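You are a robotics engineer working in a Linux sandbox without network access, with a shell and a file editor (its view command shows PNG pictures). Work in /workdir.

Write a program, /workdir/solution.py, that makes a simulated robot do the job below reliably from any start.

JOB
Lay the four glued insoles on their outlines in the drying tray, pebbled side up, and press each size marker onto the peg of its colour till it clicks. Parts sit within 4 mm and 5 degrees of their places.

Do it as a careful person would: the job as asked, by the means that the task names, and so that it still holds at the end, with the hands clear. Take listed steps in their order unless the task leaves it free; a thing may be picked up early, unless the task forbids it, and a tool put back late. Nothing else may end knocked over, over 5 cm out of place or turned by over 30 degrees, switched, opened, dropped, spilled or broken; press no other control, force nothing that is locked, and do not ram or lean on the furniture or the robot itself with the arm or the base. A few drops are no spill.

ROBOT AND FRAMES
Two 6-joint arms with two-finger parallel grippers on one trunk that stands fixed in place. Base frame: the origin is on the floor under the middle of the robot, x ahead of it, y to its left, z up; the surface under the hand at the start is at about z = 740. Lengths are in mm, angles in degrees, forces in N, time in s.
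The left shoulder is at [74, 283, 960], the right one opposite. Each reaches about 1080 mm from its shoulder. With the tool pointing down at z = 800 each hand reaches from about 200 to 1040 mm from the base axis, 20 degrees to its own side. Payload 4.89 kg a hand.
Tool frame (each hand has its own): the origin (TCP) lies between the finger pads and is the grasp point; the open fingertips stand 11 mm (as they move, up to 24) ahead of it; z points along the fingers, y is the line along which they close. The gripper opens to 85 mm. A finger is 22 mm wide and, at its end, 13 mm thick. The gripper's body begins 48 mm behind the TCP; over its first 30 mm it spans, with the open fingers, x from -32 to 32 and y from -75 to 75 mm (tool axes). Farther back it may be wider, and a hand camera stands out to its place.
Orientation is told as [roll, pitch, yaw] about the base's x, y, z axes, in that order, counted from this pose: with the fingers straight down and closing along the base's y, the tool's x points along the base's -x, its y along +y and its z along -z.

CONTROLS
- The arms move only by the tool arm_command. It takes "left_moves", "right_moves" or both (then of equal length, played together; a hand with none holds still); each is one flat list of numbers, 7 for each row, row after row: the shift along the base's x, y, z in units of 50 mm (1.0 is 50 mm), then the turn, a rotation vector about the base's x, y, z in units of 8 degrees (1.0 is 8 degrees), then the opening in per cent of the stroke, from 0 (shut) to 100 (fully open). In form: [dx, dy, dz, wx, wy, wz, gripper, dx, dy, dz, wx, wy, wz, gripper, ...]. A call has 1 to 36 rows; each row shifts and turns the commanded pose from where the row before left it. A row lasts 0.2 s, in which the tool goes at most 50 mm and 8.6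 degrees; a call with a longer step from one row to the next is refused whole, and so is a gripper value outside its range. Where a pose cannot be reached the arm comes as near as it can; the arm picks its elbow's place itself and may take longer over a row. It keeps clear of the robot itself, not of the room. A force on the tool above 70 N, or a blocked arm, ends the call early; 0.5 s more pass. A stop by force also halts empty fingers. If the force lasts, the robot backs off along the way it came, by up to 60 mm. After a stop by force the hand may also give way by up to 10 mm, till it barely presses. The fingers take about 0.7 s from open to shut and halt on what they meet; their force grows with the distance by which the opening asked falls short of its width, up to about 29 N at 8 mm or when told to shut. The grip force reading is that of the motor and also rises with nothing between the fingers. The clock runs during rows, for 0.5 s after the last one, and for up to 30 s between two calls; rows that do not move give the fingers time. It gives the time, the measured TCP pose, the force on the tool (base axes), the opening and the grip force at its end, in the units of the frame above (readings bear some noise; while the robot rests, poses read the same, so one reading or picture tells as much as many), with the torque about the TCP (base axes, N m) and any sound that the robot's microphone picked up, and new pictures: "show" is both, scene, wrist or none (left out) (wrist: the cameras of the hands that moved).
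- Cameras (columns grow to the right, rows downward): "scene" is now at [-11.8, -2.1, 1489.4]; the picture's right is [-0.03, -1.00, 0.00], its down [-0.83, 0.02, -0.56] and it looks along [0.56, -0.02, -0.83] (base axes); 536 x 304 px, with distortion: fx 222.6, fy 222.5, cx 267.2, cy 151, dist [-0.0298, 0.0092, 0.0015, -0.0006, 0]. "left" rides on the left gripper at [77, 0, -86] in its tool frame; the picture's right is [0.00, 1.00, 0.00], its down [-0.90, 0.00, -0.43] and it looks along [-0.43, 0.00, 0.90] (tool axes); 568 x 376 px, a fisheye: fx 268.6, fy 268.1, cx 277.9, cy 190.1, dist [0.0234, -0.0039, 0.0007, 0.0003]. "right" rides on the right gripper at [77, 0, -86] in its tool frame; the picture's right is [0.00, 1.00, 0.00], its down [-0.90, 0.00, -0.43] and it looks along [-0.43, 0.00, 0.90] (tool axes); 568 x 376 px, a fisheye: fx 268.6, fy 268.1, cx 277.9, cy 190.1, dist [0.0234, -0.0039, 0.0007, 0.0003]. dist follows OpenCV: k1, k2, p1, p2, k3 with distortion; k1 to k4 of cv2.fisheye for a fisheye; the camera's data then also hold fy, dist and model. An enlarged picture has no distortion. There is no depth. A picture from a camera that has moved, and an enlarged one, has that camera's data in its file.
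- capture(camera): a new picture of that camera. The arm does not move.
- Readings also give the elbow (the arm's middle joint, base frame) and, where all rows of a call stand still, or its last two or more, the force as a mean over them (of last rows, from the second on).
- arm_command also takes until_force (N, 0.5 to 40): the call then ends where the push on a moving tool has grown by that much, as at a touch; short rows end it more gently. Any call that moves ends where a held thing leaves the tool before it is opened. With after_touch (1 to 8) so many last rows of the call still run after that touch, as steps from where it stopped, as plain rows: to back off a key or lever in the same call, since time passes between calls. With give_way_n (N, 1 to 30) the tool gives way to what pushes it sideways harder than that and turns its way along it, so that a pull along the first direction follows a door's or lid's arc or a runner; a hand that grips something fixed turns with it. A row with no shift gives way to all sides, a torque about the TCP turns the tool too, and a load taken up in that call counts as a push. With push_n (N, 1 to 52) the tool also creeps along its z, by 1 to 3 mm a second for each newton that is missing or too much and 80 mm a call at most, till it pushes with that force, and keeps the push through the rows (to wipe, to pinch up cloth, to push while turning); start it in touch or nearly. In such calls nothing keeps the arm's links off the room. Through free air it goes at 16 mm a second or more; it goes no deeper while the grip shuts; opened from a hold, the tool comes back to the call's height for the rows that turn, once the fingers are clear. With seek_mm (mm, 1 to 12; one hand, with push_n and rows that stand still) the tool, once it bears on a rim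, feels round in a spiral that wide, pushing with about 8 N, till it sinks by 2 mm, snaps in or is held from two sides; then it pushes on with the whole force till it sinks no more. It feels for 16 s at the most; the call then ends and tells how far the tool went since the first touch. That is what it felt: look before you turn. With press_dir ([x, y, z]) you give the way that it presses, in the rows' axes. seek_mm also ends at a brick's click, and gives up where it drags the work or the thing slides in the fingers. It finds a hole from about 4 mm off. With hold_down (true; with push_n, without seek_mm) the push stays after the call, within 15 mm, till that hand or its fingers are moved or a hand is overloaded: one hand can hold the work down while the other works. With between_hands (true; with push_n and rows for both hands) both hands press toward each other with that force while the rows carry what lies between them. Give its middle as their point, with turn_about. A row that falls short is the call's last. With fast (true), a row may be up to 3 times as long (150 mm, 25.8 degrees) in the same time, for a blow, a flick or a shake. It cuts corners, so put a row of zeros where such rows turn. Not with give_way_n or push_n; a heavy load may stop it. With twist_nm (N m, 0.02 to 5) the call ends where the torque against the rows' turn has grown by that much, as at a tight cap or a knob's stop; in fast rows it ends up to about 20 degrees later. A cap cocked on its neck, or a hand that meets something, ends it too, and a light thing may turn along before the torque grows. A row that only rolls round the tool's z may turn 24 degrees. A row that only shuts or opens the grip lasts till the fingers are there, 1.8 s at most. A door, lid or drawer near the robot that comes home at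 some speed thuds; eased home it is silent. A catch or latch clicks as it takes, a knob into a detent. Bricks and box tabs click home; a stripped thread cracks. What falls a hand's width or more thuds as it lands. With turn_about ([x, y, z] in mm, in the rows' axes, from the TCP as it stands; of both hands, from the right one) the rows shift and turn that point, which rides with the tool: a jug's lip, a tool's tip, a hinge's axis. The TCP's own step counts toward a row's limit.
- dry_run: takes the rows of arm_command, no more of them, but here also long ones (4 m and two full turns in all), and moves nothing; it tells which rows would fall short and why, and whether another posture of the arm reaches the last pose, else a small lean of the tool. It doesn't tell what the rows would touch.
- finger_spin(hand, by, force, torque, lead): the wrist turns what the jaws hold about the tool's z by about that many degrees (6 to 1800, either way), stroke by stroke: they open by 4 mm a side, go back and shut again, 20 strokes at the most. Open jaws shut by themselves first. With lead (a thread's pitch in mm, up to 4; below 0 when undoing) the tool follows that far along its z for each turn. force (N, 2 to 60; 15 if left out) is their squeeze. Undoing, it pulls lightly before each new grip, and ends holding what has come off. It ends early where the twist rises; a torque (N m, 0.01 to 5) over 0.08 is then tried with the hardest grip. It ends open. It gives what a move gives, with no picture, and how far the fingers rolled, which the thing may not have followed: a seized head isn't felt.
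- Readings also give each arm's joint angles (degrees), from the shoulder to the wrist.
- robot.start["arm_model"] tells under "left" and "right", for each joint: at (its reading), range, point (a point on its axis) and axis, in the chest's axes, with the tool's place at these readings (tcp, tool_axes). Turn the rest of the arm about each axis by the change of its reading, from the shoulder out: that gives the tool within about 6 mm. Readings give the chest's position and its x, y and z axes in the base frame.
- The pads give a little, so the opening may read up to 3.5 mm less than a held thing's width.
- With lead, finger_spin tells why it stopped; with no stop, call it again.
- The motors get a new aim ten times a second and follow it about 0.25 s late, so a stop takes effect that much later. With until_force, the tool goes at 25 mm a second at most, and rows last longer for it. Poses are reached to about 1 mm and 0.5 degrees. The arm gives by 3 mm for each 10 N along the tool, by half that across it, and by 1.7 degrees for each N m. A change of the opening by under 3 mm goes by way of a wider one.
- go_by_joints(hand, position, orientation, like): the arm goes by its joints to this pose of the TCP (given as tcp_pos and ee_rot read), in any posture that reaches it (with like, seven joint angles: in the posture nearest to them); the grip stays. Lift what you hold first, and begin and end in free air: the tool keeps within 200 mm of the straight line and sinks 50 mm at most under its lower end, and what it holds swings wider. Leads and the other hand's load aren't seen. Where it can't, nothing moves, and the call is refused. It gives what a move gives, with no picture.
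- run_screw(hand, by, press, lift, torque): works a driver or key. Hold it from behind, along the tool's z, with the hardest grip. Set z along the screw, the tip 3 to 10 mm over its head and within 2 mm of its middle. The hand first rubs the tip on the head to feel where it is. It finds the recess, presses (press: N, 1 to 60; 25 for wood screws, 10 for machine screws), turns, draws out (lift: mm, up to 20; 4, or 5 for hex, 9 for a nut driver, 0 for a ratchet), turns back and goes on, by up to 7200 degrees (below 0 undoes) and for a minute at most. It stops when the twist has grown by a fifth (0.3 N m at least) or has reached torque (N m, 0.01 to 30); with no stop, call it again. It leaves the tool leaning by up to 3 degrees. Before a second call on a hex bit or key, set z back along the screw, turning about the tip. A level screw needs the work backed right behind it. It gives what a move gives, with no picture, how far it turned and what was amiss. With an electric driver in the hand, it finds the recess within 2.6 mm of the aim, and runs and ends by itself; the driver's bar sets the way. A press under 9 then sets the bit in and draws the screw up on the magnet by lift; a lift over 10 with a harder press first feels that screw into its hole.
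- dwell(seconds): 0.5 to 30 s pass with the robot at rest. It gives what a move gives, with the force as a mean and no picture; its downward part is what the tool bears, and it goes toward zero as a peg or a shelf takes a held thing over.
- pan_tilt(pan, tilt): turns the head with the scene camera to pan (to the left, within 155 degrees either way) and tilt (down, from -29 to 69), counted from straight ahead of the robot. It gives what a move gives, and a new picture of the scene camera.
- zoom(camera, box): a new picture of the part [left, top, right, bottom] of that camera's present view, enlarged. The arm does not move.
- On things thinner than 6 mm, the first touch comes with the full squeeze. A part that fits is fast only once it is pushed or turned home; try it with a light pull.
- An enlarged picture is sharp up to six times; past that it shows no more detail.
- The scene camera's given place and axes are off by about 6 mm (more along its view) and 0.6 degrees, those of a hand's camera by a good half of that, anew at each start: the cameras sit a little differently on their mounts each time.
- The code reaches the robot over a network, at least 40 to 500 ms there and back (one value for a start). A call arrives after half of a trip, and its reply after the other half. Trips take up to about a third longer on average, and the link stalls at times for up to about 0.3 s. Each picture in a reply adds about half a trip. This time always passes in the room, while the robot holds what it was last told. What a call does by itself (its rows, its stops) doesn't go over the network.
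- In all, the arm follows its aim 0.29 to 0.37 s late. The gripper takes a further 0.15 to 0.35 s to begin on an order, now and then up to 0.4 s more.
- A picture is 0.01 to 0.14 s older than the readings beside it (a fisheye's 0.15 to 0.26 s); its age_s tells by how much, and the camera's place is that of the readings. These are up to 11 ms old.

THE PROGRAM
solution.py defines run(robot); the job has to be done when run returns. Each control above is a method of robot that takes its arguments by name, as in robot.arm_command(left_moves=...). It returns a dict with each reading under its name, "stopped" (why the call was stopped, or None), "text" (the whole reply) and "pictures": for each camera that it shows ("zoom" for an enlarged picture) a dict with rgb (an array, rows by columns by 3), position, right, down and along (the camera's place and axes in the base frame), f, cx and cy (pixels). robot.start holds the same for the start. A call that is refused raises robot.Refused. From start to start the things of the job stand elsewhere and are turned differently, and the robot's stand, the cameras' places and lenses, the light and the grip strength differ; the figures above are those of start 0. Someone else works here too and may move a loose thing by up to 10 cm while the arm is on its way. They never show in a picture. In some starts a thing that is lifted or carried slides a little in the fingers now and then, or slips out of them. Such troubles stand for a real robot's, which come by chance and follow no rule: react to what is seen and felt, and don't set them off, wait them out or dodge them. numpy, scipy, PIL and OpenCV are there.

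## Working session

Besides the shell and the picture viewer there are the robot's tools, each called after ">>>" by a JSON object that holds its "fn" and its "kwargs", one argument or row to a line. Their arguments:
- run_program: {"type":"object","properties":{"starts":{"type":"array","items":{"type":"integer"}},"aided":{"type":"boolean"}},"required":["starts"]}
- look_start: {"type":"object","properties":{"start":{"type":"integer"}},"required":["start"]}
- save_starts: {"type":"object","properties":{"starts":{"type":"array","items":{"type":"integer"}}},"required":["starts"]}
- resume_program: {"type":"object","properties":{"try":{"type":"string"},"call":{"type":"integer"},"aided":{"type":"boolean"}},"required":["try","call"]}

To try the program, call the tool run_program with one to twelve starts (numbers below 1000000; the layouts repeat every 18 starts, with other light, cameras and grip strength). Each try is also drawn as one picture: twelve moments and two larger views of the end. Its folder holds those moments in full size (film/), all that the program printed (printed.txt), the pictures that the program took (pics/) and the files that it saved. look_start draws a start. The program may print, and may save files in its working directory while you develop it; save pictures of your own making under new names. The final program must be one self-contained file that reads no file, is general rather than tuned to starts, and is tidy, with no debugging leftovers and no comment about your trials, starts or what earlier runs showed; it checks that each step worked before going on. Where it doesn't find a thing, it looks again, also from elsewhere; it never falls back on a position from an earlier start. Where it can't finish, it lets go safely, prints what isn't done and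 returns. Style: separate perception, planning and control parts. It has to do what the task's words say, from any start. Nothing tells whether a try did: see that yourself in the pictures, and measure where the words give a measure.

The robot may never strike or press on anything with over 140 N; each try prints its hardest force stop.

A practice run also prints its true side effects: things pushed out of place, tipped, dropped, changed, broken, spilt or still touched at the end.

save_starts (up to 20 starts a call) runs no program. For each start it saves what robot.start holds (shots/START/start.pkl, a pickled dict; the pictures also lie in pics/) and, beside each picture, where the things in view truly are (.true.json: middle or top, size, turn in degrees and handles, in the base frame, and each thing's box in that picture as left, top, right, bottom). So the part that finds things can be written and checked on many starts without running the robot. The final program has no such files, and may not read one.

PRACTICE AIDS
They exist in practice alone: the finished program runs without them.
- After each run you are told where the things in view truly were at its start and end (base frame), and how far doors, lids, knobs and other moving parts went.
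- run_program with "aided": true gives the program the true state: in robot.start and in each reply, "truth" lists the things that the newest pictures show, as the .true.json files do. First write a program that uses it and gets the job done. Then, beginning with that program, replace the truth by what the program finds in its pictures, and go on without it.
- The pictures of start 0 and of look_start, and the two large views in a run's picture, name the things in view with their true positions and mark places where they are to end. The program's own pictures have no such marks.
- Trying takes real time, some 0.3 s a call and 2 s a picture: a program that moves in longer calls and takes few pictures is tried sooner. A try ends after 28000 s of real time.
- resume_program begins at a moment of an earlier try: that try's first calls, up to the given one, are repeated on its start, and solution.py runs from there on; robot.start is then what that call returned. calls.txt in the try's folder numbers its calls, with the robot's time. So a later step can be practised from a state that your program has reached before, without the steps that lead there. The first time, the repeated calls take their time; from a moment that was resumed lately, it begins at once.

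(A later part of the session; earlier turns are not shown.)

```bash
cd /workdir; ls; ls runs; ls runs/009_start1; wc -l dev/p*.py dev/hooks.py; grep -v "  move\|   fit" runs/009_start1/log.txt | head -200
```

```text
dev
mont.py
pics
runs
shots
solution.py
start0
t1.py
002_start1
003_start0
004_start0
005_start0
006_start0
006_start1
006_start8
008_start0
009_start0
009_start1
calls.txt
film
film.png
log.txt
pics
printed.txt
solution.py
views.pkl
  251 dev/p0_head.py
  506 dev/p1_perception.py
  301 dev/p2_planning.py
  580 dev/p3_control.py
   74 dev/hooks.py
 1712 total
[3|11] furniture ['(574.0 -303.0 746.0 | -89.5 t0.0)', '(559.0 135.0 748.0 | 90.0 t0.0)'] [  3.  -10.7]
[4|11]  find small right insole ('(568.7 -19.1 775.4 | -90.8 t1.8)', np.float64(1.0))
[4|11]  find small left insole ('(561.4 180.3 773.8 | -91.4 t1.9)', np.float64(1.0))
[4|11]  find large left insole ('(565.5 80.5 774.6 | -88.0 t2.1)', np.float64(0.92))
[4|11]  find large right insole ('(565.1 283.4 774.4 | -88.1 t1.3)', np.float64(0.93))
[4|11] search 4 {'small right insole': '(568.7 -19.1 775.4 | -90.8 t1.8)', 'small left insole': '(561.4 180.3 773.8 | -91.4 t1.9)', 'large left insole': '(565.5 80.5 774.6 | -88.0 t2.1)', 'large right insole': '(565.1 283.4 774.4 | -88.1 t1.3)', 'yellow marker': '(405.0 -67.0 755.0 | 0.0 t0.0)', 'red marker': '(401.0 145.0 755.0 | 0.0 t0.0)'}
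[8|26]  confirm 8 ('(573.7 -304.3 746.0 | -89.6 t0.0)', 211)
[8|26]  tray 8 ('(573.7 -304.3 746.0 | -89.6 t0.0)', 211)
[11|33]  confirm 11 ('(574.6 -303.6 746.0 | -89.6 t0.0)', 176)
[11|33]  tray 11 ('(574.6 -303.6 746.0 | -89.6 t0.0)', 176)
[14|41]  confirm 14 ('(575.5 -304.1 746.0 | -89.7 t0.0)', 135)
[14|41]  tray 14 ('(575.5 -304.1 746.0 | -89.7 t0.0)', 135)
[17|51]  confirm 17 ('(573.9 -305.7 746.0 | -89.6 t0.0)', 187)
[17|51]  tray 17 ('(573.9 -305.7 746.0 | -89.6 t0.0)', 187)
[20|58]  confirm 20 ('(574.9 -305.3 746.0 | -89.6 t0.0)', 210)
[20|58]  tray 20 ('(574.9 -305.3 746.0 | -89.6 t0.0)', 210)
[20|58] mount 5 [-0.3 -1.8  0.1] [-2.  -0.2  2.3] (574.4 -304.5 746.0 | -89.8 t0.0) 0.17 [ 5.2 -8.1] true[574.0, -305.0, 753.0] y-90.0 t0 z[740.0, 767.0]
[23|65]  board 23 (566.5 136.5 748.0 | 90.0 t0.0)
[26|68]  lying small right insole (585.2 -19.7 760.0 | -91.1 t0.0) 0.98 true[585.0, -20.0, 764.0] y-91.0 t0 z[760.0, 769.0]
[26|68]  seated False (-226.0 14.7 7.0 | -1.2 t0.0)
[27|68] PLAN small right insole right (558.0 -23.1 779.2 | y-4.6 l-0.0,-0.0) -> (544.1 -249.7 772.2 | y-3.3 l-0.0,-0.0) w51.1 o67.1 True
[28|72]   grip 67.1 67.2 0.0
[32|79]   feel (557.7 -23.3 779.2 | y-4.5 l-0.0,-0.0) free at [-0.4  0.8 -0.7] F [-0.3  1.2 -0.3] T [ 1.  0. -1.]
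[33|81]   grip 0 50.9 33.9
[36|89]  confirm 36 ('(574.5 -304.7 746.0 | -89.8 t0.0)', 143)
[36|89]  held (572.9 -244.7 800.0 | -90.2 t0.2) 1.0 expected (572.0 -245.0 800.0 | -90.1 t0.2) true[572.0, -245.0, 804.0] y-90.0 t0 z[800.0, 809.0]
[38|92]  confirm 38 ('(574.3 -304.6 746.0 | -89.8 t0.0)', 128)
[38|92]  held (572.1 -246.1 773.8 | -90.1 t0.2) 1.0 expected (572.3 -246.1 773.8 | -90.2 t0.2) true[572.0, -247.0, 778.0] y-90.0 t0 z[774.0, 783.0]
[39|96]   feel (542.8 -250.2 770.0 | y-3.2 l0.1,0.1) stopped at [0.1 0.  1.7] F [ 0.5 -0.4  0.7] T [ 4. -4.  1.]
[40|97]   grip 59.1 59.0 0.0
[44|103]  confirm 44 ('(574.6 -304.6 746.0 | -89.8 t0.0)', 204)
[47|107]  lying small right insole (571.5 -245.4 753.0 | -89.8 t0.0) 1.0 true[571.0, -246.0, 757.0] y-90.0 t0 z[753.0, 762.0]
[47|107]  seated True (-0.4 0.1 0.0 | 0.0 t0.0)
[50|112]  board 50 (566.5 136.5 748.0 | 90.0 t0.0)
[53|116]  lying small left insole (577.1 184.7 760.0 | -92.1 t0.0) 0.99 true[577.0, 184.0, 764.0] y-92.0 t0 z[760.0, 769.0]
[53|116]  seated False (-340.1 7.1 7.0 | -2.3 t0.0)
[54|116] PLAN small left insole right (550.1 189.7 779.2 | y1.4 l0.0,-0.0) -> (543.9 -151.6 772.2 | y3.7 l0.0,-0.0) w51.1 o67.1 True
[55|119]   grip 67.1 67.7 0.1
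[59|126]   feel (549.9 189.4 779.2 | y1.4 l0.0,-0.0) free at [0.9 0.3 0.3] F [ 0.  -0.2  0.6] T [ 0.  0. -3.]
[60|129]   grip 0 51.1 33.7
[63|138]  confirm 63 ('(574.5 -304.6 746.0 | -89.8 t0.0)', 115)
[63|138]  held (573.1 -154.9 800.1 | -89.5 t0.1) 1.0 expected (571.8 -155.5 800.1 | -89.9 t0.1) true[572.0, -155.0, 804.0] y-89.0 t0 z[800.0, 809.0]
[65|141]  confirm 65 ('(574.4 -304.5 746.0 | -89.8 t0.0)', 89)
[65|141]  held (571.5 -155.6 773.9 | -89.9 t0.1) 1.0 expected (571.6 -155.8 773.9 | -90.0 t0.1) true[571.0, -156.0, 778.0] y-90.0 t0 z[774.0, 783.0]
[66|145]   feel (543.5 -152.2 771.0 | y3.6 l0.1,-0.2) stopped at [-0.1 -0.1  1.8] F [ 0.5 -0.3  0. ] T [-3.  0.  2.]
[67|146]   grip 59.1 59.4 0.1
[71|152]  confirm 71 ('(574.6 -304.5 746.0 | -89.8 t0.0)', 201)
[74|156]  lying small left insole (570.9 -155.5 753.0 | -90.0 t0.0) 0.94 true[570.0, -156.0, 757.0] y-90.0 t0 z[753.0, 762.0]
[74|156]  seated True (0.2 -0.3 0.0 | -0.2 t0.0)
[77|160]  board 77 (566.5 136.5 748.0 | 90.0 t0.0)
[80|163]  lying large left insole (581.3 82.7 760.0 | -88.6 t0.0) 0.95 true[581.0, 82.0, 764.0] y-88.0 t0 z[760.0, 769.0]
[80|163]  seated False (-432.1 -5.2 7.0 | 1.3 t0.0)
[81|163] PLAN large left insole right (550.0 86.7 776.2 | y4.4 l0.0,-0.0) -> (556.5 -344.7 769.2 | y3.2 l0.0,-0.0) w58.6 o74.6 True
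[82|166]   grip 74.6 75.1 0.0
[86|173]   feel (549.6 86.6 776.2 | y4.4 l0.0,-0.0) free at [-0.1  1.4  0.1] F [ 0.3  0.3 -0.1] T [-2.  0.  5.]
[87|175]   grip 0 58.5 33.4
[89|182] STOP stopped in row 14 (right hand): the held thing left the tool; the commanded pose is now the measured one
[89|182] PRINT large left insole: a move was cut short: stopped in row 14 (right hand): the held thing left the tool; the commanded pose is now the measured one
[90|184]   grip 66.6 66.9 0.0
[93|194] furniture ['(575.5 -303.0 746.0 | -90.0 t0.0)', '(559.0 135.0 748.0 | 90.0 t0.0)'] [  2.8 -10.4]
[94|194]  find large left insole ('(568.3 15.6 771.6 | -88.1 t1.8)', np.float64(0.97))
[94|194]  find large right insole ('(567.9 284.8 771.2 | -88.4 t1.1)', np.float64(0.93))
[94|194] search 94 {'large left insole': '(568.3 15.6 771.6 | -88.1 t1.8)', 'large right insole': '(567.9 284.8 771.2 | -88.4 t1.1)', 'yellow marker': '(405.0 -67.0 755.0 | 0.0 t0.0)', 'red marker': '(401.0 145.0 755.0 | 0.0 t0.0)'}
[97|203]  confirm 97 ('(574.3 -304.7 746.0 | -89.8 t0.0)', 153)
[97|203]  tray 97 ('(574.3 -304.7 746.0 | -89.8 t0.0)', 153)
[100|209]  board 100 (566.5 136.5 748.0 | 90.0 t0.0)
[103|212]  lying large left insole (581.4 16.0 760.0 | -88.5 t0.0) 0.91 true[581.0, 15.0, 764.0] y-88.0 t0 z[760.0, 769.0]
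[103|212]  seated False (-365.6 -5.0 7.0 | 1.3 t0.0)
[104|212] PLAN large left insole right (550.0 19.9 776.2 | y4.5 l0.0,-0.0) -> (556.2 -344.9 769.2 | y3.2 l0.0,-0.0) w58.6 o74.6 True
[105|215]   grip 74.6 74.6 0.2
[109|222]   feel (550.0 19.9 776.2 | y4.5 l0.0,-0.0) free at [ 0.9 -0.3 -0. ] F [-0.7  0.  -0.4] T [ 0.  0. -1.]
[110|225]   grip 0 58.9 33.7
[111|228] STOP stopped in row 10 (right hand): the held thing left the tool; the commanded pose is now the measured one
[111|228] PRINT large left insole: a move was cut short: stopped in row 10 (right hand): the held thing left the tool; the commanded pose is now the measured one
[112|229]   grip 66.6 67.2 0.1
[115|240] furniture ['(575.5 -303.0 746.0 | -90.0 t0.0)', '(559.0 135.0 748.0 | 90.0 t0.0)'] [  2.9 -10.4]
[116|240]  find large left insole ('(567.8 15.4 771.9 | -87.6 t1.7)', np.float64(0.94))
[116|240]  find large right insole ('(567.2 284.4 772.1 | -88.3 t1.1)', np.float64(0.92))
[116|240] search 116 {'large left insole': '(567.8 15.4 771.9 | -87.6 t1.7)', 'large right insole': '(567.2 284.4 772.1 | -88.3 t1.1)', 'yellow marker': '(405.0 -67.0 755.0 | 0.0 t0.0)', 'red marker': '(401.0 145.0 755.0 | 0.0 t0.0)'}
[119|249]  confirm 119 ('(574.4 -304.6 746.0 | -89.8 t0.0)', 151)
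[119|249]  tray 119 ('(574.4 -304.6 746.0 | -89.8 t0.0)', 151)
[122|255]  board 122 (566.5 136.5 748.0 | 90.0 t0.0)
[125|258]  lying large left insole (581.1 15.8 760.0 | -88.0 t0.0) 0.98 true[581.0, 15.0, 764.0] y-88.0 t0 z[760.0, 769.0]
[125|258]  seated False (-365.3 -5.4 7.0 | 1.8 t0.0)
[126|258] PLAN large left insole right (549.7 19.4 776.2 | y5.0 l0.0,-0.0) -> (556.3 -344.9 769.2 | y3.2 l0.0,-0.0) w58.6 o74.6 True
[127|261]   grip 74.6 75.3 0.0
[131|269]   feel (549.6 19.4 776.2 | y5.0 l0.0,-0.0) free at [-0.3 -0.6  0.3] F [-0.2 -0.8 -0.5] T [ 5. -4.  0.]
[132|271]   grip 0 58.9 33.4
[135|280]  confirm 135 ('(574.5 -304.5 746.0 | -89.8 t0.0)', 122)
[135|280]  held (587.5 -349.4 799.3 | -89.8 t0.2) 1.0 expected (587.4 -350.2 799.3 | -89.9 t0.2) true[587.0, -350.0, 804.0] y-90.0 t0 z[799.0, 809.0]
[137|284]  confirm 137 ('(574.6 -304.4 746.0 | -89.8 t0.0)', 104)
[137|284]  held (588.2 -349.4 774.4 | -89.9 t0.2) 1.0 expected (588.3 -349.4 774.4 | -89.8 t0.2) true[588.0, -350.0, 779.0] y-90.0 t0 z[774.0, 783.0]
[138|288]   feel (556.1 -345.4 768.0 | y3.0 l-0.0,0.1) stopped at [-0.2  0.2  1.5] F [0.3 0.6 0.3] T [-1. -3.  0.]
[139|289]   grip 66.6 66.4 0.1
[143|295]  confirm 143 ('(574.4 -304.6 746.0 | -89.8 t0.0)', 178)
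[146|299]  lying large left insole (587.5 -349.1 753.0 | -89.9 t0.0) 0.91 true[587.0, -350.0, 757.0] y-90.0 t0 z[753.0, 762.0]
[146|299]  seated True (-0.3 -0.1 0.0 | -0.1 t0.0)
[149|306]  board 149 (566.5 135.0 748.0 | 89.0 t0.0)
[152|310]  lying large right insole (580.8 290.5 761.3 | -89.1 t0.6) 0.99 true[581.0, 290.0, 764.0] y-89.0 t0 z[760.0, 769.0]
[152|310]  seated False (-741.1 -4.8 8.3 | 0.7 t0.6)
[153|310] PLAN large right insole right (549.6 285.1 777.3 | y-2.1 l0.4,-0.4) -> (556.6 -455.5 769.2 | y-2.8 l-0.0,-0.0) w58.6 o74.6 True
[154|312]   grip 74.6 74.5 0.0
[158|320]   feel (550.1 285.0 777.3 | y-2.0 l0.4,-0.4) free at [ 0.6 -1.1  1.1] F [0.1 0.5 0.7] T [0. 1. 2.]
[159|322]   grip 0 58.7 33.6
[161|330] STOP stopped in row 24 (right hand): the held thing left the tool; the commanded pose is now the measured one
[161|330] PRINT large right insole: a move was cut short: stopped in row 24 (right hand): the held thing left the tool; the commanded pose is now the measured one
[162|332]   grip 66.6 66.9 0.0
[165|342] furniture ['(575.5 -303.0 746.0 | -90.0 t0.0)', '(560.5 135.0 748.0 | 90.0 t0.0)'] [  2.9 -10.1]
[166|342]  find large right insole ('(572.5 8.0 772.0 | -88.3 t1.3)', np.float64(0.97))
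[166|342] search 166 {'large right insole': '(572.5 8.0 772.0 | -88.3 t1.3)', 'yellow marker': '(404.5 -67.0 755.0 | 0.0 t0.0)', 'red marker': '(400.5 145.0 755.0 | 0.0 t0.0)'}
[169|351]  confirm 169 ('(574.3 -304.7 746.0 | -89.8 t0.0)', 147)
[169|351]  tray 169 ('(574.3 -304.7 746.0 | -89.8 t0.0)', 147)
[172|357]  board 172 (565.0 136.5 748.0 | 90.0 t0.0)
[175|361]  lying large right insole (585.4 7.9 760.0 | -88.6 t0.0) 0.95 true[585.0, 7.0, 764.0] y-88.0 t0 z[760.0, 769.0]
[175|361]  seated False (-458.7 -0.9 7.0 | 1.3 t0.0)
[176|361] PLAN large right insole right (554.3 2.4 776.2 | y-1.6 l-0.0,-0.0) -> (556.6 -455.6 769.2 | y-2.8 l-0.0,-0.0) w58.6 o74.6 True
[177|363]   grip 74.6 74.5 0.1
[181|371]   feel (554.2 2.1 776.2 | y-1.5 l-0.0,-0.0) free at [-0.2  1.4  0.2] F [ 0.2  0.3 -1.3] T [4. 0. 1.]
[182|373]   grip 0 58.2 33.9
[185|383]  confirm 185 ('(574.5 -304.4 746.0 | -89.8 t0.0)', 103)
[185|383]  held (593.3 -448.9 795.9 | -88.8 t7.2) 1.0 expected (588.2 -449.6 799.5 | -89.9 t0.1) true[594.0, -449.0, 801.0] y-89.0 t7 z[782.0, 820.0]
[187|387]  confirm 187 ('(574.6 -304.5 746.0 | -89.8 t0.0)', 60)
[187|387]  held (588.7 -450.5 774.1 | -89.8 t0.1) 1.0 expected (588.8 -450.4 774.1 | -89.8 t0.1) true[588.0, -451.0, 779.0] y-90.0 t1 z[773.0, 785.0]
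[188|390]   feel (549.3 -455.2 766.6 | y-4.0 l0.2,-7.2) stopped at [-0.1  0.2  2.2] F [ 0.   0.5 -0.1] T [-3.  5. -1.]
[189|392]   grip 66.6 66.8 0.1
[193|398]  confirm 193 ('(574.5 -304.6 746.0 | -89.8 t0.0)', 167)
[196|402]  lying large right insole (588.0 -450.3 753.0 | -89.6 t0.0) 0.96 true[588.0, -451.0, 757.0] y-90.0 t0 z[753.0, 762.0]
[196|402]  seated True (-0.4 -0.0 0.0 | 0.2 t0.0)
[199|408]  board 199 None
[199|408]  confirm 199 ('(574.1 -304.8 746.0 | -89.9 t0.0)', 104)
[209|431]  marker [202, 205, 209] (408.7 -68.2 755.4 | -177.5 t24.3) [-0.4 -0.   0.9] 0.44 [np.float64(0.083), np.float64(0.054), np.float64(0.07)] true[408.0, -69.0, 755.0] y-167.0 t24 z[739.0, 771.0]
[210|431] PLAN yellow marker right (402.9 -68.4 775.5 | y2.5 l0.6,-14.3) -> (568.0 -13.5 779.7 | y-0.0 l0.0,10.0) w24.0 o42.0 False
[211|434]   grip 42.0 41.5 0.1
[214|442]  marker again 214 (408.4 -67.8 755.0 | -177.5 t24.3) 0.21 true[408.0, -69.0, 755.0] y-167.0 t24 z[739.0, 771.0]
[215|446]   feel (402.6 -68.0 775.1 | y2.5 l0.6,-14.3) free at [-0.7 -0.8 -0.7] F [ 0.2 -0.2  0.6] T [ 2.  0. -2.]
[216|448]   grip 0 24.2 33.8
[221|462]   feel (567.0 -13.5 776.4 | y-0.2 l-0.0,9.9) stopped at [0.3 0.5 3. ] F [-0.2 -0.3 -0.1] T [ 0. -1. -2.]
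[222|464]   grip 32.0 31.7 0.1
[226|470]  board 226 (566.5 136.5 748.0 | 90.0 t0.0)
[236|493]  marker [229, 232, 236] (565.2 -12.6 759.6 | 0.0 t0.0) [0. 0. 1.] 0.58 [np.float64(0.076), np.float64(0.075), np.float64(0.075)] true[565.0, -13.0, 759.0] y-171.0 t0 z[748.0, 770.0]
[237|493] PLAN yellow marker right (565.2 -12.6 776.6 | y0.0 l0.0,-0.0) -> (448.8 -201.0 780.0 | y0.1 l0.0,-0.0) w24.0 o42.0 True
[238|496]   grip 42.0 41.5 0.0
[241|503]  marker again 241 (564.9 -12.5 759.2 | 0.0 t0.0) 0.22 true[565.0, -13.0, 759.0] y-171.0 t0 z[748.0, 770.0]
[242|507]   feel (564.9 -12.5 776.2 | y0.0 l0.0,-0.0) free at [ 1.2 -1.5  0.5] F [-0.6 -1.  -0.3] T [0. 2. 1.]
[243|509]   grip 0 23.6 33.6
[247|520]  in fingers (447.3 -296.7 791.0 | 0.0 t0.0) expected (447.3 -296.7 791.0 | 0.0 t0.0) true[447.0, -297.0, 791.0] y-172.0 t0 z[779.0, 802.0]
[248|520]  confirm 248 ('(574.5 -304.8 746.0 | -89.9 t0.0)', 96)
[250|524]  confirm 250 ('(574.2 -304.7 746.0 | -89.9 t0.0)', 94)
[252|530]   feel (450.1 -200.9 777.5 | y0.0 l0.0,-0.1) stopped at [ 0.6 -0.7 13.3] F [-1.4 -0.6 -1.3] T [1. 7. 3.]
[253|538] STOP stopped in row 3 (right hand): it sank and bears again, or is held from two sides; the commanded pose is now the measured one
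[253|538] SEEK ['chest axes: [[1.0, 0.0, 0.0], [0.0, 1.0, -0.0001], [0.0, 0.0001, 1.0]]', 'head pan, tilt: [-6.2, 53.7]', 'stopped in row 3 (right hand): it sank and bears again, or is held from two sides; the commanded pose is now the measured one']
[254|540]   feel (449.6 -202.4 775.0 | y-0.1 l0.7,-0.5) stopped at [0.1 0.  6. ] F [0.8 0.9 0.9] T [ 2. -2.  0.]
[255|541]   feel (449.7 -202.4 789.0 | y-0.1 l0.7,-0.4) stopped at [ 0.2  0.2 -7. ] F [0.1 0.5 2.2] T [1. 0. 3.]
[256|543]   grip 32.0 31.6 0.1
[260|549]  confirm 260 ('(574.2 -304.8 746.0 | -89.8 t0.0)', 119)
[261|549]  mounted 261 True [0.4 0.7 0.9] (448.9 -201.0 763.0 | -89.8 t0.0) true[449.0, -202.0, 764.0] y-172.0 t0 z[753.0, 775.0]
[264|555]  board 264 (563.5 135.0 748.0 | 90.5 t0.0)
[274|577]  marker [267, 270, 274] (403.5 146.6 752.8 | 1.7 t89.4) [1. 0. 0.] 0.89 [np.float64(-0.013), np.float64(0.024), np.float64(-0.001)] true[402.0, 146.0, 752.0] y-91.0 t88 z[735.0, 769.0]
[275|577] PLAN red marker right (412.9 146.9 769.4 | y1.7 l-0.9,29.4) -> (552.6 -15.1 777.0 | y0.5 l0.3,-40.0) w24.0 o42.0 False
[276|582]   grip 42.0 41.6 0.1
[279|590]  marker again 279 (403.9 146.9 749.8 | 1.7 t89.4) 0.2 true[402.0, 146.0, 752.0] y-91.0 t88 z[735.0, 769.0]
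[281|595]   feel (413.3 147.2 766.3 | y1.7 l-0.9,29.4) free at [ 0.7 -0.3 -0.6] F [-0.1  0.5 -0.1] T [ 0. -1.  0.]
[282|598]   grip 0 24.1 33.4
[287|614]   feel (553.5 -15.0 774.5 | y0.4 l0.2,-39.7) stopped at [ 1.  -0.2  3.9] F [0.  0.4 1.1] T [ 1. -4. -2.]
[288|616]   grip 32.0 32.2 0.0
[292|625]  board 292 (565.0 136.5 748.0 | 90.0 t0.0)
[302|647]  marker [295, 298, 302] (559.8 -14.1 760.8 | 0.0 t0.0) [0. 0. 1.] 0.55 [np.float64(0.048), np.float64(0.06), np.float64(0.068)] true[559.0, -15.0, 759.0] y-52.0 t180 z[748.0, 770.0]
[303|647] PLAN red marker right (559.8 -14.1 777.8 | y0.0 l0.0,-0.0) -> (449.5 -400.6 780.0 | y0.2 l0.0,-0.0) w24.0 o42.0 True
[304|651]   grip 42.0 42.2 0.0
[307|658]  marker again 307 (560.0 -13.9 760.4 | 0.0 t0.0) 0.27 true[559.0, -15.0, 759.0] y-52.0 t180 z[748.0, 770.0]
[308|662]   feel (560.0 -13.9 777.4 | y0.0 l0.0,-0.0) free at [ 0.3 -0.   1.6] F [ 1.1  0.1 -0.1] T [1. 3. 3.]
[309|664]   grip 0 24.2 33.5
[313|674]  in fingers (446.8 -297.6 793.2 | 0.1 t0.2) expected (446.8 -297.6 793.2 | 0.1 t0.2) true[446.0, -298.0, 792.0] y-52.0 t180 z[781.0, 803.0]
[314|674]  confirm 314 ('(574.2 -304.8 746.0 | -89.9 t0.0)', 93)
[316|679]  confirm 316 ('(574.4 -304.6 746.0 | -89.8 t0.0)', 102)
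[318|683]   feel (450.0 -400.5 778.6 | y0.2 l0.2,-0.1) stopped at [ 0.5  0.2 18.4] F [1.5 0.4 0.7] T [ 0. -2.  0.]
[319|701] SEEK ['chest position: [-0.1, 0.3, 960.1]', 'chest axes: [[1.0, 0.0, 0.0002], [0.0, 1.0, -0.0001], [-0.0002, 0.0001, 1.0]]', 'head pan, tilt: [-6.2, 53.7]']
[320|702]   feel (445.3 -398.0 790.5 | y0.1 l0.0,-0.3) stopped at [0.3 0.9 6.2] F [0.9 0.2 1.8] T [-5. -4.  0.]
[320|702] PRINT red marker: it did not click
[323|716]   feel (560.0 -13.9 774.4 | y0.0 l0.0,-0.0) stopped at [-0.2  1.5  4.4] F [-0.6  0.2  0. ] T [ 2.  2. -2.]
[324|717]   grip 32.0 32.0 0.1
[327|729] furniture ['(577.0 -306.0 746.0 | -90.0 t0.0)', '(560.5 135.0 748.0 | 90.0 t0.0)'] [ 2.9 -9.5]
[328|729] search 328 {'red marker': '(560.5 -11.0 755.0 | 0.0 t0.0)'}
[331|737]  confirm 331 ('(574.4 -304.7 746.0 | -89.8 t0.0)', 136)
[331|737]  tray 331 ('(574.4 -304.7 746.0 | -89.8 t0.0)', 136)
[334|743]  board 334 (565.0 136.5 748.0 | 90.0 t0.0)
[344|765]  marker [337, 340, 344] (559.2 -12.0 760.8 | 0.0 t0.0) [0. 0. 1.] 0.59 [np.float64(0.045), np.float64(0.06), np.float64(0.066)] true[559.0, -13.0, 759.0] y-52.0 t180 z[748.0, 770.0]
[345|765] PLAN red marker right (559.2 -12.0 777.8 | y0.0 l0.0,-0.0) -> (449.8 -400.7 780.0 | y0.2 l0.0,-0.0) w24.0 o42.0 True
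[346|769]   grip 42.0 42.1 0.1
[349|776]  marker again 349 (559.5 -11.6 760.4 | 0.0 t0.0) 0.28 true[559.0, -13.0, 759.0] y-52.0 t180 z[748.0, 770.0]
[350|779]   feel (559.5 -11.6 777.4 | y0.0 l0.0,-0.0) free at [-0.8 -0.1  0.9] F [0.6 0.1 0.3] T [-2. -1.  0.]
[351|781]   grip 0 24.2 33.3
[355|792]  in fingers (451.0 -296.2 790.7 | -0.0 t0.6) expected (448.9 -296.7 793.8 | -0.0 t0.0) true[448.0, -296.0, 792.0] y-51.0 t180 z[781.0, 803.0]
[356|792]  confirm 356 ('(574.5 -304.8 746.0 | -89.8 t0.0)', 94)
[358|796]  confirm 358 ('(574.5 -304.7 746.0 | -89.8 t0.0)', 101)
[360|801]   feel (447.1 -401.2 781.0 | y0.4 l0.2,0.5) stopped at [ 0.9  0.2 15.2] F [ 0.3 -0.1  1.7] T [-1.  0.  2.]
[361|819] SEEK ['chest position: [-0.1, 0.3, 960.1]', 'chest axes: [[1.0, 0.0, 0.0001], [0.0, 1.0, -0.0001], [-0.0001, 0.0001, 1.0]]', 'head pan, tilt: [-6.2, 53.7]']
[362|820]   feel (442.5 -398.4 790.4 | y0.2 l-0.1,0.4) stopped at [0.6 0.7 5.8] F [0.5 0.3 1.1] T [ 2. -5.  1.]
[362|820] PRINT red marker: it did not click
[365|834]   feel (559.5 -11.6 774.4 | y0.0 l0.0,-0.0) stopped at [-1.5 -0.2  3.9] F [0.2 0.  0.1] T [3. 3. 2.]
```

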